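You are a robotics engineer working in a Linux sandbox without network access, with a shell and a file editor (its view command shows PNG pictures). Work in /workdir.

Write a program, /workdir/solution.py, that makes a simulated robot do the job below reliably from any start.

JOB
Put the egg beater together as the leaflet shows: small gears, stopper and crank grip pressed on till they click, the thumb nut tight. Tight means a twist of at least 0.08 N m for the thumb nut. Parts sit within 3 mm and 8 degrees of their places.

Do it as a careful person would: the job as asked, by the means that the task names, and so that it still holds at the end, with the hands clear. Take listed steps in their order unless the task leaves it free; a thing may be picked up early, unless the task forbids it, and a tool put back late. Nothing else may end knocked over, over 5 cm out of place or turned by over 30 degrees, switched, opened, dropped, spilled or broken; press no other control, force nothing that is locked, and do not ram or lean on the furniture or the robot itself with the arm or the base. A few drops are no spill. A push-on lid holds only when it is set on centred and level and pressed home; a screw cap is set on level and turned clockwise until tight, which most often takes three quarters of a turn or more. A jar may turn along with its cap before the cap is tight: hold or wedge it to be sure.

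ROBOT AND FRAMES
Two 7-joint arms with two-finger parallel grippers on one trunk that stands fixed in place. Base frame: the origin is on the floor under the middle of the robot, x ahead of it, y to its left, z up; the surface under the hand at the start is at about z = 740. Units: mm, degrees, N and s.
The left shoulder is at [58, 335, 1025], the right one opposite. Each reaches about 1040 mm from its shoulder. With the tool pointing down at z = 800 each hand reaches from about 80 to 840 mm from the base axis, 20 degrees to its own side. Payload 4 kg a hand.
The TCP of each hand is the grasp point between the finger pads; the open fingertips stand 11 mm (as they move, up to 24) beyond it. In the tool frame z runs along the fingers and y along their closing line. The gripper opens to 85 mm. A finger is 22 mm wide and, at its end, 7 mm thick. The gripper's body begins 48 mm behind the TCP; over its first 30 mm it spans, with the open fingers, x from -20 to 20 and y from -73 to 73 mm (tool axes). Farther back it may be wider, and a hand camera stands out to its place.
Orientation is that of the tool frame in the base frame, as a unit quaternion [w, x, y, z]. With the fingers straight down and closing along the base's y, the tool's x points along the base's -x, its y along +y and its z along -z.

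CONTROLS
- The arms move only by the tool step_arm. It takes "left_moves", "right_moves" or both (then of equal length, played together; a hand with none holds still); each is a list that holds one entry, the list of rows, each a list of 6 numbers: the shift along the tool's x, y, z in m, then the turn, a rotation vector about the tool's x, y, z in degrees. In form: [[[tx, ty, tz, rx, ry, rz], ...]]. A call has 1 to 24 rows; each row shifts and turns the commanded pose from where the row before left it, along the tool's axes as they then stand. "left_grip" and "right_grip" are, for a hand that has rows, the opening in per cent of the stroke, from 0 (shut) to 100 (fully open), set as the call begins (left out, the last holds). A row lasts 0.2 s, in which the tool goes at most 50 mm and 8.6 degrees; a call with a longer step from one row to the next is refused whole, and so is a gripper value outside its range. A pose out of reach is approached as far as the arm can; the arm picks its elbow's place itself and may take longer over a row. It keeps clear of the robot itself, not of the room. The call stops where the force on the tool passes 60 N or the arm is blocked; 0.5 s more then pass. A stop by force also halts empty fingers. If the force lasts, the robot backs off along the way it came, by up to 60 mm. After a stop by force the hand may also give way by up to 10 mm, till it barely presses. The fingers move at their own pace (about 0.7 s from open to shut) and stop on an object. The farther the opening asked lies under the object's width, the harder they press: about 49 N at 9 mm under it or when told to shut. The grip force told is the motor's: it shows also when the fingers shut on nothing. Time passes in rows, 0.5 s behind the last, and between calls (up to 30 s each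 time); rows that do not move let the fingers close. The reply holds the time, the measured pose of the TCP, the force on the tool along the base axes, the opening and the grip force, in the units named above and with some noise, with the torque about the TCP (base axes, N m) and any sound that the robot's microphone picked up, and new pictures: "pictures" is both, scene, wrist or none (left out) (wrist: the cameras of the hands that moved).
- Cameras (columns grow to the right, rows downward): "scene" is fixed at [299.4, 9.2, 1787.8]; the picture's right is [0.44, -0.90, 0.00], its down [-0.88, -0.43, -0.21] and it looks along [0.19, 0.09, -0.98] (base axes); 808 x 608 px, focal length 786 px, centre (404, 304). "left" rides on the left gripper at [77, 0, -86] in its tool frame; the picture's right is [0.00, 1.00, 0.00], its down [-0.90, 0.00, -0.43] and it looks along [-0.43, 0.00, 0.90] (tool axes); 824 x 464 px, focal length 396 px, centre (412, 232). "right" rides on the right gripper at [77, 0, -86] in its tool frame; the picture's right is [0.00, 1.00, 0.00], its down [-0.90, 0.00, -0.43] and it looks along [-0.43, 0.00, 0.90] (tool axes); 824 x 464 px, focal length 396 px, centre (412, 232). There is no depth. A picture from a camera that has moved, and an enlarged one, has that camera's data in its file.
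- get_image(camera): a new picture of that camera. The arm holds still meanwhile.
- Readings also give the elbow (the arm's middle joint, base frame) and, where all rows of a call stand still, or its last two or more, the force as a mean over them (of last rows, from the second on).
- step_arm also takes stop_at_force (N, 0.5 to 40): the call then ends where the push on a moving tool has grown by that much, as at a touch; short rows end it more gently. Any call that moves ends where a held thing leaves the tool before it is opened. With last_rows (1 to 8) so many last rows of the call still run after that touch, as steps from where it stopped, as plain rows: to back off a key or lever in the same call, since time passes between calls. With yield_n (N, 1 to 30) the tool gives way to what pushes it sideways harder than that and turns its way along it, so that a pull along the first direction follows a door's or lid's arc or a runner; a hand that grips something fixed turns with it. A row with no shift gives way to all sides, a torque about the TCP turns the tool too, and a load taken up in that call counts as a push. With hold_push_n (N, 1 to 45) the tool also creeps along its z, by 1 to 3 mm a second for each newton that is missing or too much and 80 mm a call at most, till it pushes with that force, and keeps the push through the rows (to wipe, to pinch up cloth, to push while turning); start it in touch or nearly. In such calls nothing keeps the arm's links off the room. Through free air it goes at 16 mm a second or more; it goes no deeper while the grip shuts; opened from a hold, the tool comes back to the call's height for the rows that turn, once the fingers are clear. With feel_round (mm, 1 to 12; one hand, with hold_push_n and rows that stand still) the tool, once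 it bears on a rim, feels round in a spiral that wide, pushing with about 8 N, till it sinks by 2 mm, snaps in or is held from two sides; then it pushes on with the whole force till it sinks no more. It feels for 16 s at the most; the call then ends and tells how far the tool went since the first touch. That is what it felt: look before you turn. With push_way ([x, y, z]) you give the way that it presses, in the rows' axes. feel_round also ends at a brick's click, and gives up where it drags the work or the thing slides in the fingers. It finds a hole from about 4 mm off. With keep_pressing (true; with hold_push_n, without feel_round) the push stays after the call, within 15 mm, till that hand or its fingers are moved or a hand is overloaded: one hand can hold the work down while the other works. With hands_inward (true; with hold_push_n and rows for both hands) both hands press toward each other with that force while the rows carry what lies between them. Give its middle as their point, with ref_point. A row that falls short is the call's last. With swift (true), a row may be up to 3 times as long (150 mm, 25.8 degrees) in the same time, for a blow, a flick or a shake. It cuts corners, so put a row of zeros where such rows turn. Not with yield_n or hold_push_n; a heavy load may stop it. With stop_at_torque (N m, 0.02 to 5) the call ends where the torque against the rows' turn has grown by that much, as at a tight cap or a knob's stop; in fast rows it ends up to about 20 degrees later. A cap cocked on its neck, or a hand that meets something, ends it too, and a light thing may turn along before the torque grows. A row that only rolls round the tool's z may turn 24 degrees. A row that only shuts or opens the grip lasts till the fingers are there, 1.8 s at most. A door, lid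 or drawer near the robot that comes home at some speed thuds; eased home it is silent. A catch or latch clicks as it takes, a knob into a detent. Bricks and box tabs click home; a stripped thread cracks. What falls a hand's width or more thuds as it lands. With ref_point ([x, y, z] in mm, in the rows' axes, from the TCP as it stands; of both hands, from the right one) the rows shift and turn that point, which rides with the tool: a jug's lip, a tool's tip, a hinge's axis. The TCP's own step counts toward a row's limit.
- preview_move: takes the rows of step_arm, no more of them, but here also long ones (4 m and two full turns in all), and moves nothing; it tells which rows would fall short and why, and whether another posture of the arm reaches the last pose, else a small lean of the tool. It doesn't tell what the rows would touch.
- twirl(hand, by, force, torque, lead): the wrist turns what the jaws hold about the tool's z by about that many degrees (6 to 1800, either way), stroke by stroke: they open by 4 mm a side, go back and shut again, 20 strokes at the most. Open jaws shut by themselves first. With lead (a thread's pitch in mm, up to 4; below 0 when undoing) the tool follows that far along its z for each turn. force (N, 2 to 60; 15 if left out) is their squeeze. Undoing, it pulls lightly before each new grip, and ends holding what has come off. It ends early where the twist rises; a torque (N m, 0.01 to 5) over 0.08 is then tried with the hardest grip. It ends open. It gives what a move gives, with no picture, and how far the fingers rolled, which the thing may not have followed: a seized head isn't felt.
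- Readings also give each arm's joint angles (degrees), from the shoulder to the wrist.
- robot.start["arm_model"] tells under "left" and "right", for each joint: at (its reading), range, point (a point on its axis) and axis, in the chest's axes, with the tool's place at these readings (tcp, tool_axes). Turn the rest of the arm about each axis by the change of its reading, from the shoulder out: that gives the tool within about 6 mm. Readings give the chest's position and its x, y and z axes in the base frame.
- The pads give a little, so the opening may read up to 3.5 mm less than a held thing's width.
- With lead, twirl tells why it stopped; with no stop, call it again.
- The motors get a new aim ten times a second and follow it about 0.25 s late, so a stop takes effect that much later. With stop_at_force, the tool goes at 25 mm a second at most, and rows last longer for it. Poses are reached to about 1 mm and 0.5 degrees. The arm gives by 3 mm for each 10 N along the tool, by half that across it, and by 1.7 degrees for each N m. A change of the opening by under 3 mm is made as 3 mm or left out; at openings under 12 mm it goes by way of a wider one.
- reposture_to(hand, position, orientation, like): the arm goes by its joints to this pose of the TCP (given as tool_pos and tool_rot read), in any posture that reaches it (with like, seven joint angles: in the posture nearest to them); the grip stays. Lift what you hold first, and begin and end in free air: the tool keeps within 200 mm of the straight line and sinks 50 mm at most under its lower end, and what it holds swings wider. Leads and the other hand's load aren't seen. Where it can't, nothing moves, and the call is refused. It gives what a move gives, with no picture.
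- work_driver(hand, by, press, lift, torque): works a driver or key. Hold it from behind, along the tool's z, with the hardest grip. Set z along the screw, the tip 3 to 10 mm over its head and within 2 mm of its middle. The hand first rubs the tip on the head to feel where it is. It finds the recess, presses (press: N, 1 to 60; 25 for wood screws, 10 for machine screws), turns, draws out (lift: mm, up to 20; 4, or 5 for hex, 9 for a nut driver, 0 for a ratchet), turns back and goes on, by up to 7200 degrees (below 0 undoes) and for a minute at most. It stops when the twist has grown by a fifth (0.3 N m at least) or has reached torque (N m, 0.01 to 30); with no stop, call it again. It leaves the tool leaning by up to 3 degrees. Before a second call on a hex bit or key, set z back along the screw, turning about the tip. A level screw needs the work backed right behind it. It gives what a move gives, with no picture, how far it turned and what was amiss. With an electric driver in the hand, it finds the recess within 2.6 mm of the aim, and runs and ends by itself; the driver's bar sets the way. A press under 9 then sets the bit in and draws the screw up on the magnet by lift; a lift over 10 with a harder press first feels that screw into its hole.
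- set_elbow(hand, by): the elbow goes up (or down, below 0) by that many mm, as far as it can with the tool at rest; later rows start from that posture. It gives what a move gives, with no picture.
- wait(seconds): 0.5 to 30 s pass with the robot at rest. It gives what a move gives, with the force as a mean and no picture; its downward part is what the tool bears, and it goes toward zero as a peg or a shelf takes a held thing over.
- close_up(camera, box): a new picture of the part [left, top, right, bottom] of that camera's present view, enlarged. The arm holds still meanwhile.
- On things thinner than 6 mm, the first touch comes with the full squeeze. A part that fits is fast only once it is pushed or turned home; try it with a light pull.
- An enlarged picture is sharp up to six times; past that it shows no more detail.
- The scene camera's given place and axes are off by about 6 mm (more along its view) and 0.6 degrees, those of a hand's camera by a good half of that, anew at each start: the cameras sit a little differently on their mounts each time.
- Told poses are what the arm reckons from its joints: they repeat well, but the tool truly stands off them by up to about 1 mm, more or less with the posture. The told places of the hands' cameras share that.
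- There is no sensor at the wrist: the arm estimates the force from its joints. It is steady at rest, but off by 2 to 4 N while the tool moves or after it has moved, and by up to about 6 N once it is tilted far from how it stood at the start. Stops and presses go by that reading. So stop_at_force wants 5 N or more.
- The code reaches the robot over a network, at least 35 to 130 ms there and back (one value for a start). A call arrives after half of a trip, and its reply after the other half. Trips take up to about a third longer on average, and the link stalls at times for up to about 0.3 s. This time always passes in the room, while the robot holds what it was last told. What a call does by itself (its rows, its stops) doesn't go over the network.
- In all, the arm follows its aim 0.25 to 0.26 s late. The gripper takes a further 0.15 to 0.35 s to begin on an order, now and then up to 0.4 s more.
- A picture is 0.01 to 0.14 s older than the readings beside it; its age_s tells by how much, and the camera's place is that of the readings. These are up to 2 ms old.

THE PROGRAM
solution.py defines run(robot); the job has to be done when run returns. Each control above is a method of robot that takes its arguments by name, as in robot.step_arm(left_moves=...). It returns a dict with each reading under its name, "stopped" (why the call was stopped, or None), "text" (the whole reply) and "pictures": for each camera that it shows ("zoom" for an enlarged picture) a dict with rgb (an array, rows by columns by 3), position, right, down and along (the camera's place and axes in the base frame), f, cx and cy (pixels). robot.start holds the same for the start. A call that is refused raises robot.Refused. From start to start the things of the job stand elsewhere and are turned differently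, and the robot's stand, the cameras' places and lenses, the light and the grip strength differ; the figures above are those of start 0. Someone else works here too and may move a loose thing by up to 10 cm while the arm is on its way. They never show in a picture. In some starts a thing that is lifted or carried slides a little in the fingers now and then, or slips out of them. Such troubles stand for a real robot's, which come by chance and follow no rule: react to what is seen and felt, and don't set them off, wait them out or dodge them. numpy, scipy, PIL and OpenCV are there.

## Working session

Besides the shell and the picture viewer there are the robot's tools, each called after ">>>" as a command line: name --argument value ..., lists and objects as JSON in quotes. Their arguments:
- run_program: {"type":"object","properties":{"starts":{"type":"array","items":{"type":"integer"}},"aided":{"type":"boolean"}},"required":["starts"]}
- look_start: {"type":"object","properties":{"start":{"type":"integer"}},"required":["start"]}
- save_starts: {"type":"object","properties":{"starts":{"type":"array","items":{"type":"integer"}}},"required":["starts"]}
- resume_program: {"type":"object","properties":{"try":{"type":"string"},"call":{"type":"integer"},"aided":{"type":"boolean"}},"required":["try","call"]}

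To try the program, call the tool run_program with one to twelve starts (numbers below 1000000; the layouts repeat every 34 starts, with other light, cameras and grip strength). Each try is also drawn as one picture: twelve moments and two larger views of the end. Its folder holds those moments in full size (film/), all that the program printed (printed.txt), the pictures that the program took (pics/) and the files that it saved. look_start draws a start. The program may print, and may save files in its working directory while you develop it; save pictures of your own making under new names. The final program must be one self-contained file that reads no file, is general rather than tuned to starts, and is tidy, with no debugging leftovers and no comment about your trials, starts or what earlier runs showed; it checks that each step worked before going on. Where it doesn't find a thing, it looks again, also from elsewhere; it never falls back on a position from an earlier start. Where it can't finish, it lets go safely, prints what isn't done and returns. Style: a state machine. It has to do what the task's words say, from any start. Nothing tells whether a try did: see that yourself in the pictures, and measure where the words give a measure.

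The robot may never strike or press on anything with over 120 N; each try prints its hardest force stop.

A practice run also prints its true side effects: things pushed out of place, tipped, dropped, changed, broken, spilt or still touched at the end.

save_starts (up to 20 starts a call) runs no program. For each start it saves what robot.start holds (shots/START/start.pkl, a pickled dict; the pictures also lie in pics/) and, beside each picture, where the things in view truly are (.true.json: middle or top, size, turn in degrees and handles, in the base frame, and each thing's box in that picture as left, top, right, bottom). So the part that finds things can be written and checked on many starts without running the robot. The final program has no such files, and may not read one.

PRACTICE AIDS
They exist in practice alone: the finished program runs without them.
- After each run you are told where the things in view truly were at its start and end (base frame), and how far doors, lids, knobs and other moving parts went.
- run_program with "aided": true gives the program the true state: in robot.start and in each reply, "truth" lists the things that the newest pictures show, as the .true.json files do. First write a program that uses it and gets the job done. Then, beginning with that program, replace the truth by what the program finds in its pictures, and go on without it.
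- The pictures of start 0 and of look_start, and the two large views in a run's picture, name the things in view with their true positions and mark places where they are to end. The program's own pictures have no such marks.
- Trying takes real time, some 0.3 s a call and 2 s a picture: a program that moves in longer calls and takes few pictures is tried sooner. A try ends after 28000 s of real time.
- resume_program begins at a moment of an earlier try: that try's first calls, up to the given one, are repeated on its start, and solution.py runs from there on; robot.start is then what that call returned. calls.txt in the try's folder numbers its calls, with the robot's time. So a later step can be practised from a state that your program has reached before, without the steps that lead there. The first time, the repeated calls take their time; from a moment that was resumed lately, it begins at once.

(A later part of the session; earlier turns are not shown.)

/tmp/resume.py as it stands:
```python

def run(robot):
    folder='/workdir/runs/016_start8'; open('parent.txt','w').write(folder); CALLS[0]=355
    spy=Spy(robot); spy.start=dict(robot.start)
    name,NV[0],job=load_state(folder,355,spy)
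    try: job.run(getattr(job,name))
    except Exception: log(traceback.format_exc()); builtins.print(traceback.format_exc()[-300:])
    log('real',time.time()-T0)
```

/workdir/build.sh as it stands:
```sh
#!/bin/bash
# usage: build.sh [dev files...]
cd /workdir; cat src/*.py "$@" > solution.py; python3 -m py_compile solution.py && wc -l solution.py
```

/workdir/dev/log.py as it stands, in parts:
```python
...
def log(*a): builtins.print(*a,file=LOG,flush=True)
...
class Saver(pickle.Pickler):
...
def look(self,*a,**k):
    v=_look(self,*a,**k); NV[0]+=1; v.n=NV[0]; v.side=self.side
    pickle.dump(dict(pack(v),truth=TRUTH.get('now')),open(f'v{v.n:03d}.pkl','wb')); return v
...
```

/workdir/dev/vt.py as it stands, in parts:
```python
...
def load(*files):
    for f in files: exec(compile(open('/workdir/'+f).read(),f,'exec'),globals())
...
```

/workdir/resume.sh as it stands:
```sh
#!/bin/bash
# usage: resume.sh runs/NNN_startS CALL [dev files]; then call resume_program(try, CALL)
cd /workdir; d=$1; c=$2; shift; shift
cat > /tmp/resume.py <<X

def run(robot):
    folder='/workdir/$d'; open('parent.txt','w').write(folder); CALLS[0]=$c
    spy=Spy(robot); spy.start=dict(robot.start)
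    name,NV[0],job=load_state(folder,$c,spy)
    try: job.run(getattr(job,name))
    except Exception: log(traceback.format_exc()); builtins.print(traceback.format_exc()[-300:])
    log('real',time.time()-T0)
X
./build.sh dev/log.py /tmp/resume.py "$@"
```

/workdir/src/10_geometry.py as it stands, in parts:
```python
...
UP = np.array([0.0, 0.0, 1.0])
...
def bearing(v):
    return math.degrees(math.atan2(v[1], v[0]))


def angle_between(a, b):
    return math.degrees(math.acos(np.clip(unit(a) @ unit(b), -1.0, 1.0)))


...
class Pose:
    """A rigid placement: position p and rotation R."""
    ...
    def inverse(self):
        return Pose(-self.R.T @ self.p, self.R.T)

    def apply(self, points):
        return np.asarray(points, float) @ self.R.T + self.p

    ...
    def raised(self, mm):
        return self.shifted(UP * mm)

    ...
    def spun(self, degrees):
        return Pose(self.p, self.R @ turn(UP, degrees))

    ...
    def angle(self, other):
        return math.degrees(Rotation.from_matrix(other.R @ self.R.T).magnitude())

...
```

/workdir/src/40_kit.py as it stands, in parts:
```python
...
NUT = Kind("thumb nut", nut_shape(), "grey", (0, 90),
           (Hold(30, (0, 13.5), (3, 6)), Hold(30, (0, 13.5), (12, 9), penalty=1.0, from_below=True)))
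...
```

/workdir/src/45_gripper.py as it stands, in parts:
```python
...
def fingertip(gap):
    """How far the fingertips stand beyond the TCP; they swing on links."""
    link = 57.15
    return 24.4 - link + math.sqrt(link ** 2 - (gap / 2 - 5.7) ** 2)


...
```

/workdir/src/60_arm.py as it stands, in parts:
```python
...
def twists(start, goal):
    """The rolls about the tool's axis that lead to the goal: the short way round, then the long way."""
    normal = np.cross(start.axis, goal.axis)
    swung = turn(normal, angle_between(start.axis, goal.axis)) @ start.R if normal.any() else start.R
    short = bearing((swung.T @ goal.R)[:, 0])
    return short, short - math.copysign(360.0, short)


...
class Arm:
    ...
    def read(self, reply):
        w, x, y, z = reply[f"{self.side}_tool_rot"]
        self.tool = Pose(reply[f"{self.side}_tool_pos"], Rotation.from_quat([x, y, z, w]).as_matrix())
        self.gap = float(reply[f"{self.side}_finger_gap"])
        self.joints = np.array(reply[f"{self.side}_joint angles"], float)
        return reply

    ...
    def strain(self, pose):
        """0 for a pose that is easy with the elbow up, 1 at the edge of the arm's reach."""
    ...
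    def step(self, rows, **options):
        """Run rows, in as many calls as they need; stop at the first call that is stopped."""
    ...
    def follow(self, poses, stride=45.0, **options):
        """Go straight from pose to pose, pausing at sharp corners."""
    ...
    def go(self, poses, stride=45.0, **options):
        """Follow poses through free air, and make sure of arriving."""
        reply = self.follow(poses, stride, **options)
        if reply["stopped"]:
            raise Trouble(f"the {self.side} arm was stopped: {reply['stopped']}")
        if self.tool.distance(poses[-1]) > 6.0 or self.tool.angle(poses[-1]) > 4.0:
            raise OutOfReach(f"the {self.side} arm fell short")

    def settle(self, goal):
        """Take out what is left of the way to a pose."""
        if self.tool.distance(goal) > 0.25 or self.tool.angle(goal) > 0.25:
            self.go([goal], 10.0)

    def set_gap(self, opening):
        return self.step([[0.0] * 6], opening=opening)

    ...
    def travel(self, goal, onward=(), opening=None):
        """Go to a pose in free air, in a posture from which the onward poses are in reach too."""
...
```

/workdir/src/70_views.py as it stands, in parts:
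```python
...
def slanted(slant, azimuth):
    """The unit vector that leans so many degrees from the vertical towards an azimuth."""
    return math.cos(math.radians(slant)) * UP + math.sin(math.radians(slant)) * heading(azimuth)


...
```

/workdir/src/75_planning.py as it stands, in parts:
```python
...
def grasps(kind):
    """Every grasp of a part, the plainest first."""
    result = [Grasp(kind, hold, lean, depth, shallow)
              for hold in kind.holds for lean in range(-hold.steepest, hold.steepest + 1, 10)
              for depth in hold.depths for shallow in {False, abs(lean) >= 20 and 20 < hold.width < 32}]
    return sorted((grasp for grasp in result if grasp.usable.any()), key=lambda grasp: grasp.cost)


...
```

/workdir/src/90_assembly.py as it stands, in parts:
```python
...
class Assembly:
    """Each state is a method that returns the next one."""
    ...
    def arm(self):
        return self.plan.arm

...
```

```bash
cd /workdir && cut -c1-420 runs/017_start8/log.txt | sed -E 's/\[ +/[/g; s/ +/ /g' | tail -42
```

```text
== pick @355 t440 thumb nut tight left cost 1.2 lean 0 w30 relay False way [0. 0. 1.] tool-tilt 0
 #359 step_arm l {'left_grip': 47.1} -> [584.4 134.1 903.4] F[-1.5 -0.4 0.6] M[0.03 -0.16 -0.02] gap 40.0 g0.2 
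 #360 step_arm l {'left_grip': 47.1} -> [665.2 -16.3 822.1] F[-0.8 -0.7 0.9] M[0.19 -0.14 0.03] gap 40.0 g0.1 
 fit_closely thumb nut v81 f3 [666.48 -16.66 748.6 ] t0.0@0 y1.1 d[2.33 0.27 0.11] a0.2 ok 0.86
 #363 step_arm l {'stop_at_f': 10.0} -> [666.8 -16.8 778.8] F[-1. -0.8 3.2] M[0.19 -0.15 0.12] gap 40.0 g0.0 
 #364 step_arm l {'left_grip': 0.0} -> [666.8 -16.9 778.9] F[-1. -1. 3.5] M[0.18 -0.14 0.05] gap 30.0 g41.0 
== carry @365 t456 thumb nut tight 
== align @368 t464 thumb nut tight 
 fit_closely deck v82 f4 [607.79 164.53 832.81] t0.0@0 y164.5 d[0.4 0.5 0.31] a0.1 ok 0.93
 fit_closely thumb nut v83 f6 [608.24 163.87 883.19] t0.3@20 y168.0 d[0.49 -0.53 -1.02] a3.7 ok 0.86
== set_down @371 t467 thumb nut tight 
 height 14.18
 #372 step_arm l {'stop_at_f': 7.0} -> [606.3 164.6 902.9] F[-0.2 0. 3.8] M[0.13 -0.12 0.07] gap 30.0 g40.5 TOUCH 
 height 8.78
== tighten 372
 truth [(' tub', [607.0, 165.0, 788.0], 164.0, 0), ('deck', [607.0, 164.0, 848.0], 164.0, 0), (' nut', [607.0, 164.0, 880.0], 78.0, 0)]
 #374 twirl l {'by': 360, 'force': 20, 'torque': 0.1, 'lead': 1.2} -> [606.4 163.8 902.8] F[-0.4 -0.7 2.4] M[0.25 0.08 -0.01] gap 44.8 g0.0 fingers rolled: 360.0 / strokes: 3
 height 8.69
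 truth [(' tub', [607.0, 165.0, 788.0], 164.0, 0), ('deck', [608.0, 165.0, 848.0], 164.0, 0), (' nut', [608.0, 165.0, 879.0], 79.0, 0)]
 #377 twirl l {'by': 360, 'force': 20, 'torque': 0.1, 'lead': 1.2} -> [606.7 163.9 903.3] F[-0.9 0.1 0.9] M[0. -0.17 -0.1 ] gap 44.3 g0.0 fingers rolled: 360.0 / strokes: 3
 height 9.18
 truth [(' tub', [607.0, 164.0, 788.0], 164.0, 0), ('deck', [607.0, 164.0, 848.0], 164.0, 0), (' nut', [607.0, 164.0, 878.0], 79.0, 0)]
 #380 twirl l {'by': 360, 'force': 20, 'torque': 0.1, 'lead': 1.2} -> [607.8 164.1 902.8] F[-1. 1.3 0. ] M[-0.09 -0.2 0.09] gap 43.2 g0.0 fingers rolled: 360.0 / strokes: 3
 height 8.68
 truth [(' tub', [607.0, 164.0, 788.0], 164.0, 0), ('deck', [607.0, 164.0, 848.0], 164.0, 0), (' nut', [607.0, 164.0, 876.0], 80.0, 0)]
 #383 twirl l {'by': 360, 'force': 20, 'torque': 0.1, 'lead': 1.2} -> [608.5 164.9 901.8] F[-0.2 0.3 1.1] M[0.01 -0.08 -0.01] gap 44.0 g0.1 fingers rolled: 360.0 / strokes: 3
 height 7.68
 truth [(' tub', [607.0, 164.0, 788.0], 164.0, 0), ('deck', [608.0, 165.0, 848.0], 164.0, 0), (' nut', [608.0, 165.0, 875.0], 80.0, 0)]
 #386 twirl l {'by': 360, 'force': 20, 'torque': 0.1, 'lead': 1.2} -> [607.6 165. 900.8] F[-0.7 -0.1 1.4] M[0.07 -0.09 0.05] gap 44.0 g0.0 fingers rolled: 360.0 / strokes: 3
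 height 6.68
 truth [(' tub', [607.0, 164.0, 788.0], 164.0, 0), ('deck', [608.0, 165.0, 848.0], 164.0, 0), (' nut', [608.0, 165.0, 874.0], 80.0, 0)]
 #389 twirl l {'by': 360, 'force': 20, 'torque': 0.1, 'lead': 1.2} -> [607.4 164.9 906. ] F[-1.8 0.3 1.5] M[0.08 -0.25 -0.05] gap 0.0 g31.0 STOP the grip shut on nothing fingers rolled: 11.0 / strokes: 1 / stopped: the grip shut on nothing
 height 11.88
 truth [(' tub', [607.0, 164.0, 788.0], 164.0, 0), ('deck', [608.0, 164.0, 848.0], 164.0, 0), (' nut', [608.0, 164.0, 874.0], 69.0, 0)]
 #392 twirl l {'by': 360, 'force': 20, 'torque': 0.1, 'lead': 1.2} -> [607.5 164.9 906. ] F[-1.9 0.2 1.2] M[0.08 -0.26 -0.05] gap 0.0 g32.8 STOP the grip shut on nothing fingers rolled: 0.0 / strokes: 0 / stopped: the grip shut on nothing
 height 11.88
 truth [(' tub', [607.0, 164.0, 788.0], 164.0, 0), ('deck', [608.0, 164.0, 848.0], 164.0, 0), (' nut', [608.0, 164.0, 874.0], 69.0, 0)]
 #395 twirl l {'by': 360, 'force': 20, 'torque': 0.1, 'lead': 1.2} -> [607.5 164.9 906. ] F[-1.8 0.1 1.1] M[0.08 -0.26 -0.05] gap 0.0 g32.7 STOP the jaws are shut, and hold nothing fingers rolled: 0.0 / strokes: 0 / stopped: the jaws are shut, and hold nothing
 height 11.88
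 truth [(' tub', [607.0, 164.0, 788.0], 164.0, 0), ('deck', [608.0, 164.0, 848.0], 164.0, 0), (' nut', [608.0, 164.0, 874.0], 69.0, 0)]
real 739.1241247653961
```

```bash
cd /workdir && cat > dev/x1.py <<'E'

def tr():
    r=JOB[0].robot.get_image(camera='scene')
    log('   truth',[(t['name'][-4:],t['centre'],t['yaw'],t['tilt']) for t in r['truth'] if t['name'] in('thumb nut','gear deck','beater tub','crank wheel')])
JOB=[None]
def tighten(self):
    JOB[0]=self; arm=self.arm
    arm.set_gap(38); arm.follow([arm.tool.raised(-4.0)],2); arm.set_gap(27)
    for k,by in enumerate((1800,540,720,360)):
        log('== turn',CALLS[0])
        r=arm.read(self.robot.twirl(hand=arm.side, by=by, force=20, torque=0.15, lead=1.25))
        log(r['text'][-300:] if k==0 else '')
        tr()
        if k==1: Saver(open(f's{CALLS[0]:04d}.pkl','wb')).dump(('tighten',NV[0],self))
        v=arm.look((arm.tool@arm.load.pose).p,25)
        arm.set_gap(27)
    return None
Assembly.tighten=tighten
E
./resume.sh runs/017_start8 372 dev/x1.py
```

```text
2049 solution.py
```

>>> resume_program --try "017_start8" --call 372 --aided true

```text
start 8: the program ran to its end; ended at 807 s after 19 calls; force stops 0; side effects: beater nut is still touched; picture: runs/018_start8/film.png
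truly, at the start (base frame, mm): beater tub middle [606.0, 165.0, 788.0], turned 164.0 degrees; gear deck middle [601.0, 375.0, 774.0], turned 8.0 degrees; whisk head middle [428.0, -55.0, 767.0], turned 43.0 degrees; whisk head middle [465.0, -179.0, 767.0], turned 66.0 degrees; crank wheel middle [392.0, 311.0, 764.0], turned -18.0 degrees; steel collar middle [473.0, 167.0, 751.0], turned -115.0 degrees; small gear middle [352.0, -228.0, 754.0], turned -36.0 degrees; small gear middle [624.0, 35.0, 754.0], turned -126.0 degrees; thumb nut middle [665.0, -16.0, 756.0], turned -85.0 degrees; crank grip middle [575.0, -69.0, 758.0], turned 175.0 degrees; filler stopper middle [541.0, -128.0, 757.0], turned 81.0 degrees; egg beater board middle [509.0, 48.0, 744.0], turned -90.0 degrees; whisk stand middle [609.0, -187.0, 782.0], turned -90.0 degrees
truly, at the end (base frame, mm): beater tub middle [606.0, 163.0, 788.0], turned 148.0 degrees; gear deck middle [606.0, 163.0, 848.0], turned 149.0 degrees; whisk head middle [568.0, 186.0, 810.0], turned 138.0 degrees; whisk head middle [644.0, 140.0, 810.0], turned -174.0 degrees; crank wheel middle [590.0, 172.0, 854.0], turned 149.0 degrees; steel collar middle [606.0, 163.0, 860.0], turned 1.0 degrees; small gear middle [568.0, 186.0, 843.0], turned 105.0 degrees; small gear middle [644.0, 140.0, 843.0], turned -16.0 degrees; thumb nut middle [606.0, 163.0, 873.0], turned 65.0 degrees; crank grip middle [575.0, -69.0, 758.0], turned 175.0 degrees; filler stopper middle [568.0, 233.0, 837.0], turned -174.0 degrees; egg beater board middle [510.0, 48.0, 744.0], turned -90.0 degrees; red napkin middle [556.0, -522.0, 756.0], its own corners [[517.0, -550.0, 741.0], [461.0, -485.0, 741.0], [537.0, -426.0, 750.0], [666.0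, -612.0, 741.0]], 27% lying open; egg beater leaflet middle [840.0, -117.0, 873.0], turned -90.0 degrees; whisk stand middle [609.0, -187.0, 782.0], turned -90.0 degrees; egg bread half middle [380.0, -715.0, 748.0], turned -86.0 degrees
```

```bash
cd /workdir && cut -c1-520 runs/018_start8/log.txt | sed -E 's/\[ +/[/g; s/ +/ /g' | tail -42
```

```text
 #373 step_arm l {'left_grip': 44.7} -> [606.2 164.7 902.9] F[-0.2 0.2 3.3] M[0.15 -0.08 0.09] gap 38.9 g0.2 
 #375 step_arm l {'left_grip': 31.8} -> [606.5 164.8 898.5] F[0.2 0.6 2.5] M[-0.05 -0.01 0.06] gap 30.0 g19.4 
== turn 375
 #376 twirl l {'by': 1800, 'force': 20, 'torque': 0.1, 'lead': 1.2} -> [606.7 163.4 899.2] F[-1.7 0.6 2.6] M[-0.07 -0.23 0.01] gap 44.8 g0.0 fingers rolled: 910.0 / strokes: 6
ent: [0.58, 0.23, 0.03]
right_finger_gap: 84.8
right_grasp_force: 0.1
right_joint angles: [-22.2, 8.0, 9.9, 93.0, -1.2, 79.0, 31.9]
right_elbow: [113.1, -357.9, 1441.0]
chest position: [0.1, 0.1, 1024.8]
chest axes: [[1.0, 0.0, 0.0], [0.0, 1.0, 0.0], [0.0, 0.0, 1.0]]
fingers rolled: 910.0
strokes: 6
 truth [(' tub', [607.0, 164.0, 788.0], 164.0, 0), ('deck', [607.0, 164.0, 848.0], 164.0, 0), ('heel', [589.0, 168.0, 854.0], 164.0, 0), (' nut', [607.0, 164.0, 877.0], -111.0, 0)]
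 #379 step_arm l {'left_grip': 31.8} -> [607. 163.8 899.2] F[-2.1 2.5 2.8] M[0. -0.28 -0.01] gap 30.0 g19.3 
== turn 379
 #380 twirl l {'by': 540, 'force': 20, 'torque': 0.1, 'lead': 1.2} -> [606.7 163.5 899.9] F[0.5 0.3 0.7] M[-0.05 0.14 0.05] gap 44.3 g0.0 fingers rolled: 540.0 / strokes: 4

 truth [(' tub', [607.0, 164.0, 788.0], 164.0, 0), ('deck', [607.0, 164.0, 848.0], 164.0, 0), ('heel', [589.0, 168.0, 854.0], 164.0, 0), (' nut', [607.0, 164.0, 875.0], 69.0, 0)]
 #383 step_arm l {'left_grip': 31.8} -> [606.7 163.9 900. ] F[0.4 0.3 0.9] M[-0.05 0.12 0.02] gap 29.7 g18.4 
== turn 383
 #384 twirl l {'by': 720, 'force': 20, 'torque': 0.1, 'lead': 1.2} -> [606.7 163.9 899.4] F[-1.5 -0.2 2. ] M[0.02 -0.25 -0.05] gap 44.3 g0.0 STOP the twist at the wrist rose to the torque asked for fingers rolled: 682.0 / strokes: 6 / stopped: the twist at the wrist rose to the torque asked for

 truth [(' tub', [607.0, 163.0, 788.0], 157.0, 0), ('deck', [606.0, 164.0, 848.0], 158.0, 0), ('heel', [589.0, 170.0, 854.0], 158.0, 0), (' nut', [606.0, 164.0, 873.0], 72.0, 0)]
 #387 step_arm l {'left_grip': 31.8} -> [606.6 163.9 899.4] F[-1.5 -0.2 2.1] M[0.03 -0.24 -0.06] gap 29.7 g18.4 
== turn 387
 #388 twirl l {'by': 360, 'force': 20, 'torque': 0.1, 'lead': 1.2} -> [606.6 163.5 899.6] F[-1.3 0.2 1.5] M[-0.02 -0.16 0.01] gap 44.3 g0.0 STOP the twist at the wrist rose to the torque asked for fingers rolled: 3.0 / strokes: 2 / stopped: the twist at the wrist rose to the torque asked for

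 truth [(' tub', [606.0, 163.0, 788.0], 148.0, 0), ('deck', [606.0, 163.0, 848.0], 149.0, 0), ('heel', [590.0, 172.0, 854.0], 149.0, 0), (' nut', [606.0, 163.0, 873.0], 65.0, 0)]
 #391 step_arm l {'left_grip': 31.8} -> [606.6 163.5 899.6] F[-1.3 0.3 1.7] M[-0.01 -0.14 0. ] gap 29.7 g18.7 
real 353.64400815963745
```

```bash
cd /workdir && ls runs/018_start8/*.pkl; cat > dev/x1.py <<'E'

def tr():
    r=JOB[0].robot.get_image(camera='scene')
    log('   truth',[(t['name'][-4:],t['centre'],t['yaw'],t['tilt']) for t in r['truth'] if t['name'] in('thumb nut','gear deck','beater tub')])
JOB=[None]
def tighten(self):
    JOB[0]=self; arm=self.arm
    g=next(g for g in grasps(NUT) if g.lean==LEAN and not g.hold.from_below and abs((g.tools[0].apply((11*(1 if LEAN<=0 else -1),0,fingertip(30))))[2]-3)<.1)
    c=np.array([*arm.tool.p[:2],867.5])
    def tool(a,z=0): return Pose(c+UP*z).spun(a)@g.tools[0]
    mid=min(range(0,360,15),key=lambda a: arm.strain(tool(a))+angle_between(tool(a).axis,-slanted(LEAN,bearing(arm.shoulder-c)))/30+ (tool(a).angle(arm.tool)/90 if LEAN==0 else 0))
    arm.set_gap(40); arm.follow([arm.tool.raised(30)],10)
    arm.travel(tool(mid+50,30),[tool(mid+50),tool(mid),tool(mid-50)])
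    arm.go([tool(mid+50)],5)
    z=0
    for k in range(9):
        arm.set_gap(27)
        r=arm.follow([tool(mid+50-a,z-a*1.25/360) for a in range(5,101,5)],stop_at_torque=0.12)
        log('   turned',tool(mid+50,z).angle(arm.tool)); z-=0.35
        tr()
        arm.set_gap(40)
        arm.go([tool(mid+50-a,z) for a in range(96,-1,-8)] if not r['stopped'] else [tool(mid+50,z)])
        if r['stopped'] and k>5: break
    a0=mid+50
    for tq in (0.15,0.25,0.4,0.6,0.9):
        arm.set_gap(0)
        arm.step([[0.0]*6]*3)
        log('   rest M',arm.robot.wait(seconds=0.5)['left_moment'])
        now=arm.tool
        r=arm.follow([Pose(c).spun(-a)@Pose(c).inverse()@now for a in np.arange(1,24,1.0)],stop_at_torque=tq,hold_push_n=20.0,push_way=list(arm.tool.R.T @ -UP))
        log('   turned',now.angle(arm.tool),r['stopped'])
        log('   rest M',arm.robot.wait(seconds=0.5)['left_moment'])
        tr()
        arm.set_gap(40); arm.follow([tool(a0,z)]); arm.settle(tool(a0,z))
    return None
Assembly.tighten=tighten
LEAN=20
E
./resume.sh runs/018_start8 381 dev/x1.py
```

```text
runs/018_start8/s0381.pkl
runs/018_start8/v084.pkl
runs/018_start8/v085.pkl
runs/018_start8/v086.pkl
runs/018_start8/v087.pkl
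2068 solution.py
```

>>> resume_program --try "018_start8" --call 381 --aided true

```text
start 8: the program ran to its end; ended at 849 s after 87 calls; force stops 0; side effects: none; picture: runs/019_start8/film.png
truly, at the start (base frame, mm): beater tub middle [606.0, 165.0, 788.0], turned 164.0 degrees; gear deck middle [601.0, 375.0, 774.0], turned 8.0 degrees; whisk head middle [428.0, -55.0, 767.0], turned 43.0 degrees; whisk head middle [465.0, -179.0, 767.0], turned 66.0 degrees; crank wheel middle [392.0, 311.0, 764.0], turned -18.0 degrees; steel collar middle [473.0, 167.0, 751.0], turned -115.0 degrees; small gear middle [352.0, -228.0, 754.0], turned -36.0 degrees; small gear middle [624.0, 35.0, 754.0], turned -126.0 degrees; thumb nut middle [665.0, -16.0, 756.0], turned -85.0 degrees; crank grip middle [575.0, -69.0, 758.0], turned 175.0 degrees; filler stopper middle [541.0, -128.0, 757.0], turned 81.0 degrees; egg beater board middle [509.0, 48.0, 744.0], turned -90.0 degrees; whisk stand middle [609.0, -187.0, 782.0], turned -90.0 degrees
truly, at the end (base frame, mm): beater tub middle [610.0, 164.0, 788.0], turned 164.0 degrees; gear deck middle [611.0, 164.0, 848.0], turned 164.0 degrees; whisk head middle [569.0, 176.0, 810.0], turned 152.0 degrees; whisk head middle [653.0, 152.0, 810.0], turned -159.0 degrees; crank wheel middle [592.0, 168.0, 854.0], turned 168.0 degrees; steel collar middle [610.0, 164.0, 860.0], turned 20.0 degrees; small gear middle [569.0, 176.0, 843.0], turned 119.0 degrees; small gear middle [653.0, 152.0, 843.0], turned 0.0 degrees; thumb nut middle [611.0, 164.0, 874.0], turned 73.0 degrees; crank grip middle [575.0, -69.0, 758.0], turned 175.0 degrees; egg beater board middle [510.0, 48.0, 744.0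], turned -90.0 degrees; red napkin middle [556.0, -522.0, 756.0], its own corners [[517.0, -550.0, 741.0], [461.0, -485.0, 741.0], [537.0, -426.0, 750.0], [666.0, -612.0, 741.0]], 27% lying open; egg beater leaflet middle [840.0, -117.0, 873.0], turned -90.0 degrees; whisk stand middle [609.0, -187.0, 782.0], turned -90.0 degrees; egg bread half middle [380.0, -715.0, 748.0], turned -86.0 degrees; egg bread half middle [468.0, -715.0, 748.0], turned -93.0 degrees
```

```bash
cd /workdir && cut -c1-330 runs/019_start8/log.txt | sed -E 's/\[ +/[/g; s/ +/ /g' | grep -v left_grip | tail -62
```

```text
 #384 preview short
 #390 step_arm l {'stop_at_t': 0.1} -> [604.1 164.7 895.5] F[-0.7 -0.2 0.7] M[0.18 -0.08 0.05] gap 29.2 g18.7 STOP the torque grew by the amount asked; the commanded pose is now the mea 
 turned 61.72716899198653
 truth [(' tub', [607.0, 164.0, 788.0], 164.0, 0), ('deck', [607.0, 163.0, 848.0], 164.0, 0), (' nut', [607.0, 163.0, 875.0], 7.0, 0)]
 #395 step_arm l {'stop_at_t': 0.1} -> [603.7 162.9 896.8] F[0.6 0.7 1.7] M[0.02 0.01 0.12] gap 29.7 g18.3 STOP the torque grew by the amount asked; the commanded pose is now the mea 
 turned 17.820971720941493
 truth [(' tub', [607.0, 164.0, 788.0], 164.0, 0), ('deck', [607.0, 164.0, 848.0], 164.0, 0), (' nut', [607.0, 164.0, 875.0], -11.0, 0)]
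 #400 step_arm l {'stop_at_t': 0.1} -> [604.3 162.4 895.7] F[-0.9 0.1 1.1] M[-0.02 -0.09 0.12] gap 30.0 g19.1 STOP the torque grew by the amount asked; the commanded pose is now the mea 
 turned 7.377171105366417
 truth [(' tub', [607.0, 164.0, 788.0], 164.0, 0), ('deck', [607.0, 163.0, 848.0], 164.0, 0), (' nut', [607.0, 163.0, 875.0], -19.0, 0)]
 #405 step_arm l {'stop_at_t': 0.1} -> [606.2 166. 895. ] F[-2.8 1.4 0.3] M[0.23 -0.38 0.14] gap 30.0 g19.6 
 turned 100.11115485285856
 truth [(' tub', [607.0, 164.0, 788.0], 164.0, 0), ('deck', [607.0, 163.0, 848.0], 164.0, 0), (' nut', [607.0, 163.0, 875.0], -119.0, 0)]
 #410 step_arm l {'stop_at_t': 0.1} -> [603.9 162.7 895.1] F[-0.8 0.7 1.5] M[-0.05 -0.07 0.05] gap 29.7 g18.5 STOP the torque grew by the amount asked; the commanded pose is now the mea 
 turned 16.622970448519744
 truth [(' tub', [607.0, 164.0, 788.0], 164.0, 0), ('deck', [607.0, 164.0, 848.0], 164.0, 0), (' nut', [607.0, 164.0, 874.0], -135.0, 0)]
 #415 step_arm l {'stop_at_t': 0.1} -> [603.8 161.9 895.3] F[-0.4 -1.3 0.9] M[0.01 0. 0.05] gap 29.7 g18.7 STOP the torque grew by the amount asked; the commanded pose is now the mea 
 turned 10.263577193392392
 truth [(' tub', [607.0, 164.0, 788.0], 164.0, 0), ('deck', [607.0, 163.0, 848.0], 164.0, 0), (' nut', [607.0, 163.0, 874.0], -145.0, 0)]
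 #420 step_arm l {'stop_at_t': 0.1} -> [604.4 163.9 894. ] F[-1.1 -1.1 1.3] M[0.02 -0.02 0.23] gap 29.7 g17.0 STOP the torque grew by the amount asked; the commanded pose is now the mea 
 turned 38.57980996785573
 truth [(' tub', [607.0, 164.0, 788.0], 164.0, 0), ('deck', [608.0, 164.0, 848.0], 164.0, 0), (' nut', [608.0, 164.0, 875.0], 177.0, 0)]
 #426 wait r {'seconds': 0.5} -> [377.6 -517.3 1071.9] F[0.9 -2.7 -1.6] M[0.35 0.11 -0.01] gap 84.8 g0.0 
 rest M [0.04, -0.01, 0.11]
 #427 step_arm l {'stop_at_t': 0.1, 'hold_push': 20.0} -> [604.4 163.1 893.6] F[-6.7 1.1 19.4] M[-0.07 -0.12 0.11] gap 29.7 g40.3 
 turned 22.96427338795943 None
 #428 wait r {'seconds': 0.5} -> [377.1 -517.4 1072.1] F[0.8 -2.5 -1.6] M[0.32 0.09 0. ] gap 84.8 g0.1 
 rest M [-0.07, -0.12, 0.11]
 truth [(' tub', [608.0, 164.0, 788.0], 164.0, 0), ('deck', [609.0, 164.0, 848.0], 164.0, 0), (' nut', [609.0, 164.0, 874.0], 155.0, 0)]
 #435 wait r {'seconds': 0.5} -> [377.7 -517.3 1071.9] F[0.4 -3.1 -0.9] M[0.46 0.08 -0.06] gap 84.8 g0.1 
 rest M [-0.13, -0.13, -0.19]
 #436 step_arm l {'stop_at_t': 0.2, 'hold_push': 20.0} -> [604.5 163. 893.2] F[-0.7 -0.3 0.7] M[-0.12 0.03 0.03] gap 29.7 g40.6 STOP the torque grew by the amount asked; the commanded pose is now the mea 
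 turned 15.213704409554605 stopped in row 16 (left hand): the torque grew by the amount asked; the commanded pose is now the measured one
 #437 wait r {'seconds': 0.5} -> [377.6 -517.3 1071.9] F[0.8 -2.3 0.4] M[0.34 0.08 0. ] gap 84.8 g0.1 
 rest M [-0.12, 0.03, 0.04]
 truth [(' tub', [608.0, 164.0, 788.0], 164.0, 0), ('deck', [609.0, 164.0, 848.0], 164.0, 0), (' nut', [609.0, 164.0, 874.0], 140.0, 0)]
 #444 wait r {'seconds': 0.5} -> [377.7 -517.3 1071.9] F[0.9 -1.7 0.6] M[0.29 0.1 -0.05] gap 84.8 g0.1 
 rest M [-0.21, 0.05, 0.05]
 #445 step_arm l {'stop_at_t': 0.4, 'hold_push': 20.0} -> [604.1 163.6 894.5] F[-3.6 -1.7 18. ] M[-0.06 -0.04 0.1 ] gap 29.7 g40.5 
 turned 22.844174297987667 None
 #446 wait r {'seconds': 0.5} -> [377.2 -517.4 1072. ] F[0.9 -1.8 0.7] M[0.29 0.1 -0.05] gap 84.8 g0.0 
 rest M [-0.04, -0.06, 0.1]
 truth [(' tub', [609.0, 164.0, 788.0], 164.0, 0), ('deck', [609.0, 164.0, 848.0], 164.0, 0), (' nut', [609.0, 164.0, 874.0], 117.0, 0)]
 #453 wait r {'seconds': 0.5} -> [377.7 -517.3 1071.9] F[0.4 -1.9 -0.1] M[0.29 0.05 -0.06] gap 84.8 g0.0 
 rest M [-0.21, -0.09, -0.14]
 #454 step_arm l {'stop_at_t': 0.6, 'hold_push': 20.0} -> [604.7 163.2 893.3] F[-6.2 -0.1 18.8] M[0.06 -0.06 0.07] gap 29.7 g41.0 
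 turned 22.768860243398294 None
 #455 wait r {'seconds': 0.5} -> [377.2 -517.4 1072. ] F[0.3 -2. 0.1] M[0.31 0.12 -0.07] gap 84.8 g0.0 
 rest M [0.06, -0.06, 0.07]
 truth [(' tub', [609.0, 164.0, 788.0], 164.0, 0), ('deck', [610.0, 164.0, 848.0], 164.0, 0), (' nut', [610.0, 164.0, 874.0], 94.0, 0)]
 #462 wait r {'seconds': 0.5} -> [377.6 -517.3 1071.9] F[-0.3 -2.2 0.8] M[0.39 -0.03 -0.12] gap 84.8 g0.0 
 rest M [-0.13, 0.09, 0.12]
 #463 step_arm l {'stop_at_t': 0.9, 'hold_push': 20.0} -> [605.3 163.4 892.8] F[-8.4 1. 20.3] M[0.31 -0.08 0.16] gap 29.7 g40.6 
 turned 22.683985219007646 None
 #464 wait r {'seconds': 0.5} -> [377.1 -517.4 1072.1] F[-0.2 -2.1 0.8] M[0.37 -0.02 -0.13] gap 84.8 g0.1 
 rest M [0.3, -0.07, 0.16]
 truth [(' tub', [610.0, 164.0, 788.0], 164.0, 0), ('deck', [611.0, 164.0, 848.0], 164.0, 0), (' nut', [611.0, 164.0, 874.0], 73.0, 0)]
real 398.8980770111084
```

```bash
cd /workdir && cat > dev/x1.py <<'E'

def tr():
    r=JOB[0].robot.get_image(camera='scene')
    log('   truth',[(t['name'][-4:],t['centre'],t['yaw'],t['tilt']) for t in r['truth'] if t['name'] in('thumb nut','gear deck','beater tub')])
JOB=[None]
def tighten(self):
    JOB[0]=self; arm=self.arm
    log(self.robot.get_image(camera='left')['text'][-100:])
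    arm.follow([arm.tool.raised(-4)],2)
    def roll(a,n,**k): 
        t=arm.tool; r=arm.step([[0,0,a/n*0.00125/360*(a>0),0,0,a/n]]*n,**k); log('   rolled',round(twists(t,arm.tool)[0],1),[l for l in r['text'].split('\n') if 'allow' in l]); return r
    for k in range(7):
        arm.set_gap(27); r=roll(120,12,stop_at_torque=0.06); tr(); arm.set_gap(38); roll(-120,6)
        if k>4 and r['stopped']: break
    for tq in (0.1,0.2,0.3):
        arm.set_gap(0); r=roll(8,16,stop_at_torque=tq); tr(); arm.set_gap(38)
    for tq in (0.2,0.3,0.5,0.8):
        t=arm.tool
        arm.set_gap(0); r=roll(8,24,stop_at_torque=tq,hold_push_n=25.0); tr(); arm.set_gap(38); arm.follow([t]); arm.settle(t)
    return None
Assembly.tighten=tighten
E
./resume.sh runs/018_start8 381 dev/x1.py
```

```text
2052 solution.py
```

>>> resume_program --try "018_start8" --call 381 --aided true

```text
start 8: the program ran to its end; ended at 825 s after 68 calls; force stops 0; side effects: none; picture: runs/020_start8/film.png
truly, at the start (base frame, mm): beater tub middle [606.0, 165.0, 788.0], turned 164.0 degrees; gear deck middle [601.0, 375.0, 774.0], turned 8.0 degrees; whisk head middle [428.0, -55.0, 767.0], turned 43.0 degrees; whisk head middle [465.0, -179.0, 767.0], turned 66.0 degrees; crank wheel middle [392.0, 311.0, 764.0], turned -18.0 degrees; steel collar middle [473.0, 167.0, 751.0], turned -115.0 degrees; small gear middle [352.0, -228.0, 754.0], turned -36.0 degrees; small gear middle [624.0, 35.0, 754.0], turned -126.0 degrees; thumb nut middle [665.0, -16.0, 756.0], turned -85.0 degrees; crank grip middle [575.0, -69.0, 758.0], turned 175.0 degrees; filler stopper middle [541.0, -128.0, 757.0], turned 81.0 degrees; egg beater board middle [509.0, 48.0, 744.0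], turned -90.0 degrees; whisk stand middle [609.0, -187.0, 782.0], turned -90.0 degrees
truly, at the end (base frame, mm): beater tub middle [609.0, 164.0, 788.0], turned 164.0 degrees; gear deck middle [610.0, 164.0, 848.0], turned 164.0 degrees; whisk head middle [568.0, 176.0, 810.0], turned 152.0 degrees; whisk head middle [652.0, 151.0, 810.0], turned -159.0 degrees; crank wheel middle [592.0, 169.0, 854.0], turned 164.0 degrees; steel collar middle [610.0, 164.0, 860.0], turned 16.0 degrees; small gear middle [568.0, 176.0, 843.0], turned 119.0 degrees; small gear middle [652.0, 151.0, 843.0], turned -1.0 degrees; thumb nut middle [610.0, 164.0, 874.0], turned 138.0 degrees; crank grip middle [575.0, -69.0, 758.0], turned 175.0 degrees; filler stopper middle [554.0, 221.0, 837.0], turned -159.0 degrees; egg beater board middle [510.0, 48.0, 744.0], turned -90.0 degrees; red napkin middle [556.0, -522.0, 756.0], its own corners [[517.0, -550.0, 741.0], [461.0, -485.0, 741.0], [537.0, -426.0, 750.0], [666.0, -612.0, 741.0]], 27% lying open; egg beater leaflet middle [840.0, -117.0, 873.0], turned -90.0 degrees; whisk stand middle [609.0, -187.0, 782.0], turned -90.0 degrees; egg bread half middle [380.0, -715.0, 748.0], turned -86.0 degrees
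```

```bash
cd /workdir && cut -c1-250 runs/020_start8/log.txt | sed -E 's/\[ +/[/g; s/ +/ /g' | grep -v 'left_grip\|rolled -' | tail -48
```

```text
taken
 #385 step_arm l {'stop_at_t': 0.1} -> [606.7 163.8 896. ] F[-0.5 0. 2.4] M[0.18 0. 0.02] gap 29.7 g18.6 STOP the torque grew by the amount asked; the commanded pose is now the mea 
 rolled 8.4 ["left joints allow a turn about the tool's z of: [10.0, -360.0]"]
 truth [(' tub', [607.0, 164.0, 788.0], 164.0, 0), ('deck', [607.0, 164.0, 848.0], 164.0, 0), (' nut', [607.0, 164.0, 875.0], 61.0, 0)]
 #390 step_arm l {'stop_at_t': 0.1} -> [607.1 163.9 895.8] F[-1.3 -1. 1. ] M[0.19 -0.18 0.11] gap 30.0 g18.6 STOP the torque grew by the amount asked; the commanded pose is now the mea 
 rolled 11.6 ["left joints allow a turn about the tool's z of: [120.0, -300.0]"]
 truth [(' tub', [607.0, 164.0, 788.0], 164.0, 0), ('deck', [607.0, 164.0, 848.0], 164.0, 0), (' nut', [607.0, 164.0, 875.0], 49.0, 0)]
 #395 step_arm l {'stop_at_t': 0.1} -> [607. 164. 895.4] F[-1.2 0.5 1.3] M[0.01 -0.26 0.02] gap 29.7 g18.4 STOP the torque grew by the amount asked; the commanded pose is now the mea 
 rolled 120.2 ["left joints allow a turn about the tool's z of: [120.0, -310.0]"]
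 truth [(' tub', [607.0, 164.0, 788.0], 164.0, 0), ('deck', [607.0, 164.0, 848.0], 164.0, 0), (' nut', [607.0, 164.0, 875.0], -71.0, 0)]
 #400 step_arm l {'stop_at_t': 0.1} -> [607.3 163.8 895.7] F[-0.2 -0.1 1.6] M[0.15 -0.13 0.02] gap 29.7 g19.0 STOP the torque grew by the amount asked; the commanded pose is now the mea 
 rolled 10.5 ["left joints allow a turn about the tool's z of: [230.0, -200.0]"]
 truth [(' tub', [607.0, 164.0, 788.0], 164.0, 0), ('deck', [607.0, 164.0, 848.0], 164.0, 0), (' nut', [607.0, 164.0, 875.0], -82.0, 0)]
 #405 step_arm l {'stop_at_t': 0.1} -> [607.1 163.5 895.1] F[-1.4 0. 1.2] M[0.17 -0.24 0.06] gap 30.0 g18.8 STOP the torque grew by the amount asked; the commanded pose is now the mea 
 rolled 9.1 ["left joints allow a turn about the tool's z of: [340.0, -80.0]"]
 truth [(' tub', [607.0, 164.0, 788.0], 164.0, 0), ('deck', [607.0, 164.0, 848.0], 164.0, 0), (' nut', [607.0, 164.0, 875.0], -91.0, 0)]
 #408 step_arm l {} -> [606.2 164.3 894.9] F[-1.7 -0.8 2.2] M[0.15 -0.21 0.03] gap 38.1 g0.1 left hand out of reach, approached as far as the arm can: row 5 (row 5: joint 6, 7 at its end (1 is at the shoulder); short by 1.0 mm and 11.0 degrees)
 #410 step_arm l {'stop_at_t': 0.1} -> [606.1 164.2 894.8] F[-2.1 -0.4 2. ] M[0.06 -0.05 0.07] gap 30.0 g18.6 STOP the torque grew by the amount asked; the commanded pose is now the mea 
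 rolled 75.1 ["left joints allow a turn about the tool's z of: [350.0, -70.0]"]
 truth [(' tub', [607.0, 164.0, 788.0], 164.0, 0), ('deck', [607.0, 164.0, 848.0], 164.0, 0), (' nut', [607.0, 164.0, 874.0], -165.0, 0)]
 #413 step_arm l {} -> [606.5 164.3 894.1] F[-0.5 -0.5 2. ] M[0.13 -0.17 -0.02] gap 38.9 g0.1 left hand out of reach, approached as far as the arm can: row 4 (row 4: joint 7 at its end (1 is at the shoulder); short by 0.0 mm and 5.0 degrees)
 #415 step_arm l {'stop_at_t': 0.1} -> [606.6 164.5 895. ] F[-1.5 0.1 1.3] M[0.01 -0.27 -0.15] gap 29.7 g41.2 
 rolled 8.0 ["left joints allow a turn about the tool's z of: [360.0, 0.0]"]
 truth [(' tub', [607.0, 164.0, 788.0], 164.0, 0), ('deck', [607.0, 164.0, 848.0], 164.0, 0), (' nut', [607.0, 164.0, 874.0], -173.0, 0)]
 #419 step_arm l {'stop_at_t': 0.2} -> [606.6 164.5 895.1] F[-0.5 -0.7 1. ] M[0.08 -0.02 -0.09] gap 29.7 g41.4 
 rolled 8.0 ["left joints allow a turn about the tool's z of: [360.0, -10.0]"]
 truth [(' tub', [607.0, 164.0, 788.0], 164.0, 0), ('deck', [607.0, 164.0, 848.0], 164.0, 0), (' nut', [607.0, 164.0, 874.0], 179.0, 0)]
 #423 step_arm l {'stop_at_t': 0.3} -> [606.4 164.4 895.1] F[-0.5 -0.6 2.6] M[0.12 -0.11 -0.1 ] gap 29.7 g41.2 
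 rolled 8.0 ["left joints allow a turn about the tool's z of: [360.0, -20.0]"]
 truth [(' tub', [607.0, 164.0, 788.0], 164.0, 0), ('deck', [607.0, 164.0, 848.0], 164.0, 0), (' nut', [607.0, 164.0, 874.0], 171.0, 0)]
 #427 step_arm l {'stop_at_t': 0.2, 'hold_push': 25.0} -> [606.8 164.3 894.6] F[-5. 1.5 24.7] M[-0.05 -0.2 0.06] gap 29.7 g40.8 
 rolled 7.8 ["left joints allow a turn about the tool's z of: [360.0, -30.0]"]
 truth [(' tub', [608.0, 164.0, 788.0], 164.0, 0), ('deck', [607.0, 164.0, 848.0], 164.0, 0), (' nut', [607.0, 164.0, 874.0], 163.0, 0)]
 #433 step_arm l {'stop_at_t': 0.3, 'hold_push': 25.0} -> [606.1 164.2 894.3] F[-5.9 0.7 26. ] M[0.05 0.02 -0.09] gap 30.0 g40.5 
 rolled 7.7 ["left joints allow a turn about the tool's z of: [360.0, -30.0]"]
 truth [(' tub', [608.0, 164.0, 788.0], 164.0, 0), ('deck', [608.0, 164.0, 848.0], 164.0, 0), (' nut', [608.0, 164.0, 874.0], 156.0, 0)]
 #439 step_arm l {'stop_at_t': 0.5, 'hold_push': 25.0} -> [605.4 164.7 894. ] F[-6.6 0.7 25.4] M[0.2 -0.09 0.06] gap 30.0 g41.2 
 rolled 7.7 ["left joints allow a turn about the tool's z of: [360.0, -30.0]"]
 truth [(' tub', [609.0, 164.0, 788.0], 164.0, 0), ('deck', [609.0, 164.0, 848.0], 164.0, 0), (' nut', [609.0, 164.0, 874.0], 149.0, 0)]
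 #445 step_arm l {'stop_at_t': 0.8, 'hold_push': 25.0} -> [606. 164.7 894. ] F[-6.6 1.1 24.4] M[0.05 -0.22 0. ] gap 29.2 g41.3 
 rolled 7.6 ["left joints allow a turn about the tool's z of: [360.0, -30.0]"]
 truth [(' tub', [609.0, 164.0, 788.0], 164.0, 0), ('deck', [610.0, 164.0, 848.0], 164.0, 0), (' nut', [610.0, 164.0, 874.0], 138.0, 0)]
real 172.83062052726746
```

```bash
cd /workdir && cp runs/018_start8/s0381.pkl runs/018_start8/s0390.pkl; cat > dev/x1.py <<'E'

def tr():
    r=JOB[0].robot.get_image(camera='scene')
    log('   truth',[(t['name'][-4:],t['centre'],t['yaw'],t['tilt']) for t in r['truth'] if t['name'] in('thumb nut','gear deck','beater tub')])
JOB=[None]
def tighten(self):
    JOB[0]=self; arm=self.arm; arm.read(self.robot.start)
    arm.follow([arm.tool.raised(-5)],2)
    def roll(a,n,**k): 
        t=arm.tool; r=arm.step([[0,0,0,0,0,a/n]]*n,**k); log('   rolled',round(twists(t,arm.tool)[0],1),[l[-16:] for l in r['text'].split('\n') if 'allow' in l]); return r
    arm.set_gap(38); roll(-60,4); roll(10,2)
    for tq in (0.3,0.6):
        arm.set_gap(0); r=roll(5,10,stop_at_torque=tq); tr(); arm.set_gap(38)
    for gap,tq,push in ((28,0.25,10.),(28,1.5,10.),(28,1.5,25.),(0,1.5,10.),(0,1.5,25.),(0,2.5,40.)):
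        t=arm.tool
        arm.set_gap(gap); r=roll(8,24,stop_at_torque=tq,hold_push_n=push); tr(); arm.set_gap(38); arm.follow([t]); arm.settle(t); roll(2,1)
    return None
Assembly.tighten=tighten
E
./resume.sh runs/018_start8 390 dev/x1.py
```

```text
2049 solution.py
```

>>> resume_program --try "018_start8" --call 390 --aided true

```text
start 8: the program ran to its end; ended at 887 s after 53 calls; force stops 0; side effects: none; picture: runs/021_start8/film.png
truly, at the start (base frame, mm): beater tub middle [606.0, 165.0, 788.0], turned 164.0 degrees; gear deck middle [601.0, 375.0, 774.0], turned 8.0 degrees; whisk head middle [428.0, -55.0, 767.0], turned 43.0 degrees; whisk head middle [465.0, -179.0, 767.0], turned 66.0 degrees; crank wheel middle [392.0, 311.0, 764.0], turned -18.0 degrees; steel collar middle [473.0, 167.0, 751.0], turned -115.0 degrees; small gear middle [352.0, -228.0, 754.0], turned -36.0 degrees; small gear middle [624.0, 35.0, 754.0], turned -126.0 degrees; thumb nut middle [665.0, -16.0, 756.0], turned -85.0 degrees; crank grip middle [575.0, -69.0, 758.0], turned 175.0 degrees; filler stopper middle [541.0, -128.0, 757.0], turned 81.0 degrees; egg beater board middle [509.0, 48.0, 744.0], turned -90.0 degrees; whisk stand middle [609.0, -187.0, 782.0], turned -90.0 degrees
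truly, at the end (base frame, mm): beater tub middle [608.0, 163.0, 788.0], turned 147.0 degrees; gear deck middle [607.0, 163.0, 848.0], turned 147.0 degrees; whisk head middle [570.0, 186.0, 810.0], turned 135.0 degrees; whisk head middle [645.0, 138.0, 810.0], turned -176.0 degrees; crank wheel middle [592.0, 173.0, 854.0], turned 144.0 degrees; steel collar middle [607.0, 162.0, 860.0], turned -4.0 degrees; small gear middle [570.0, 186.0, 843.0], turned 102.0 degrees; small gear middle [645.0, 138.0, 843.0], turned -18.0 degrees; thumb nut middle [607.0, 163.0, 873.0], turned 60.0 degrees; crank grip middle [575.0, -69.0, 758.0], turned 175.0 degrees; filler stopper middle [572.0, 234.0, 837.0], turned -177.0 degrees; egg beater board middle [510.0, 48.0, 744.0], turned -90.0 degrees; red napkin middle [556.0, -522.0, 756.0], its own corners [[517.0, -550.0, 741.0], [461.0, -485.0, 741.0], [537.0, -426.0, 750.0], [666.0, -612.0, 741.0]], 27% lying open; egg beater leaflet middle [840.0, -117.0, 873.0], turned -90.0 degrees; whisk stand middle [609.0, -187.0, 782.0], turned -90.0 degrees; egg bread half middle [380.0, -715.0, 748.0], turned -86.0 degrees
                                                 ~~~~~~~~~~^^^
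  File "solution.py", line 1077, in settle
    self.go([goal], 10.0)
    ~~~~~~~^^^^^^^^^^^^^^
  File "solution.py", line 1072, in go
    raise OutOfReach(f"the {self.side} arm fell short")
<run_path>.OutOfReach: the left arm fell short
```

```bash
cd /workdir && cut -c1-250 runs/021_start8/log.txt | sed -E 's/\[ +/[/g; s/ +/ /g' | grep -v 'rolled -\|rolled [12].[0-9] ' | tail -48
```

```text
 #402 step_arm l {'left_grip': 44.7} -> [606.6 164.5 894.6] F[-0.2 0.2 2. ] M[-0.01 0.05 0.03] gap 38.3 g0.0 
 #403 step_arm l {'left_grip': 32.9} -> [606.6 164.5 894.7] F[-0.1 0.2 2.1] M[-0.01 0.05 0.03] gap 29.7 g18.4 
 #404 step_arm l {'stop_at_t': 0.2, 'hold_push': 10.0} -> [607.2 164. 893. ] F[-3.6 0. 9.2] M[0.15 -0.07 0.14] gap 29.7 g18.1 
 rolled 7.8 [' [110.0, -310.0]']
 truth [(' tub', [606.0, 163.0, 788.0], 148.0, 0), ('deck', [607.0, 163.0, 848.0], 147.0, 0), (' nut', [607.0, 163.0, 873.0], 61.0, 0)]
 #406 step_arm l {'left_grip': 44.7} -> [607.1 164.1 893. ] F[-0.9 -0.3 1.2] M[0.13 -0.11 0.03] gap 38.9 g0.0 
 #410 step_arm l {'left_grip': 32.9} -> [606.2 164.3 895. ] F[-1.1 -0.4 0.6] M[0.11 -0.18 -0.16] gap 29.7 g18.5 
 #411 step_arm l {'stop_at_t': 1.5, 'hold_push': 10.0} -> [606.9 164.4 893.5] F[-3.7 1.2 9.5] M[-0.02 -0.1 0.22] gap 30.0 g17.8 
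 rolled 7.6 [' [110.0, -320.0]']
 truth [(' tub', [606.0, 163.0, 788.0], 148.0, 0), ('deck', [606.0, 163.0, 848.0], 147.0, 0), (' nut', [606.0, 163.0, 873.0], 61.0, 0)]
 #413 step_arm l {'left_grip': 44.7} -> [606.8 164.4 893.5] F[-1.7 0.1 0.9] M[0.01 -0.08 0.04] gap 38.3 g0.0 
 #417 step_arm l {'left_grip': 32.9} -> [606.4 164.5 895.1] F[-0.5 -1. 2. ] M[0.18 -0.03 0.01] gap 29.7 g18.5 
 #418 step_arm l {'stop_at_t': 1.5, 'hold_push': 25.0} -> [607.1 164.2 880.3] F[-5.9 2.4 25.4] M[0.02 0.26 0.71] gap 29.7 g39.9 
 rolled 6.9 [' [100.0, -320.0]']
 truth [(' tub', [607.0, 163.0, 788.0], 148.0, 0), ('deck', [607.0, 163.0, 848.0], 147.0, 0), (' nut', [607.0, 163.0, 873.0], 60.0, 0)]
 #420 step_arm l {'left_grip': 44.7} -> [607.1 164.2 880.3] F[-0.5 1.6 2.5] M[-0.18 -0.11 0.02] gap 38.1 g0.0 
 #424 step_arm l {'left_grip': 0.0} -> [607.2 165. 895.9] F[1.9 -1.5 1. ] M[0.1 -0.12 -0.12] gap 29.7 g40.8 
 #425 step_arm l {'stop_at_t': 1.5, 'hold_push': 10.0} -> [607.3 164.8 894.9] F[0.6 -0.9 9. ] M[0.06 0.06 0.43] gap 30.0 g40.7 
 rolled 7.2 [' [100.0, -320.0]']
 truth [(' tub', [607.0, 163.0, 788.0], 147.0, 0), ('deck', [606.0, 163.0, 848.0], 147.0, 0), (' nut', [606.0, 163.0, 873.0], 60.0, 0)]
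 #427 step_arm l {'left_grip': 44.7} -> [607.2 164.9 894.8] F[0.9 -0.9 1.7] M[0.17 0.14 -0.03] gap 38.3 g0.1 
 #431 step_arm l {'left_grip': 0.0} -> [607.1 164.4 895.6] F[1.5 0. 1. ] M[-0.13 -0.14 -0.1 ] gap 30.0 g40.4 
 #432 step_arm l {'stop_at_t': 1.5, 'hold_push': 25.0} -> [607.7 164.5 893. ] F[-7.6 0.6 25.2] M[0.04 -0.11 0.34] gap 29.7 g40.8 
 rolled 7.0 [' [100.0, -320.0]']
 truth [(' tub', [607.0, 163.0, 788.0], 147.0, 0), ('deck', [607.0, 163.0, 848.0], 147.0, 0), (' nut', [607.0, 163.0, 873.0], 60.0, 0)]
 #434 step_arm l {'left_grip': 44.7} -> [608.5 164.7 893.1] F[-1.6 -0.6 1.2] M[0.08 -0.19 -0.06] gap 38.3 g0.1 
 #438 step_arm l {'left_grip': 0.0} -> [607.4 165. 895.7] F[1.7 -1. 1.3] M[0.06 -0.09 -0.04] gap 30.0 g40.7 
 #439 step_arm l {'stop_at_t': 2.5, 'hold_push': 40.0} -> [608.3 164.5 880.3] F[-8.8 1.8 39.5] M[0.37 0.45 0.69] gap 29.2 g41.0 
 rolled 6.8 [' [100.0, -320.0]']
 truth [(' tub', [608.0, 163.0, 788.0], 147.0, 0), ('deck', [607.0, 163.0, 848.0], 146.0, 0), (' nut', [607.0, 163.0, 873.0], 60.0, 0)]
 #441 step_arm l {'left_grip': 44.7} -> [608.4 164.3 880.3] F[-1.2 -0.4 2. ] M[0.07 -0.15 0.01] gap 38.1 g0.1 
Traceback (most recent call last):
 File "solution.py", line 2029, in run
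 try: job.run(getattr(job,name))
 ~~~~~~~^^^^^^^^^^^^^^^^^^^
 File "solution.py", line 1732, in run
 state = state()
 File "solution.py", line 2047, in tighten
 arm.set_gap(gap); r=roll(8,24,stop_at_torque=tq,hold_push_n=push); tr(); arm.set_gap(38); arm.follow([t]); arm.settle(t); roll(2,1)
 ~~~~~~~~~~^^^
 File "solution.py", line 1077, in settle
 self.go([goal], 10.0)
 ~~~~~~~^^^^^^^^^^^^^^
 File "solution.py", line 1072, in go
 raise OutOfReach(f"the {self.side} arm fell short")
<run_path>.OutOfReach: the left arm fell short

real 300.431519985199
```

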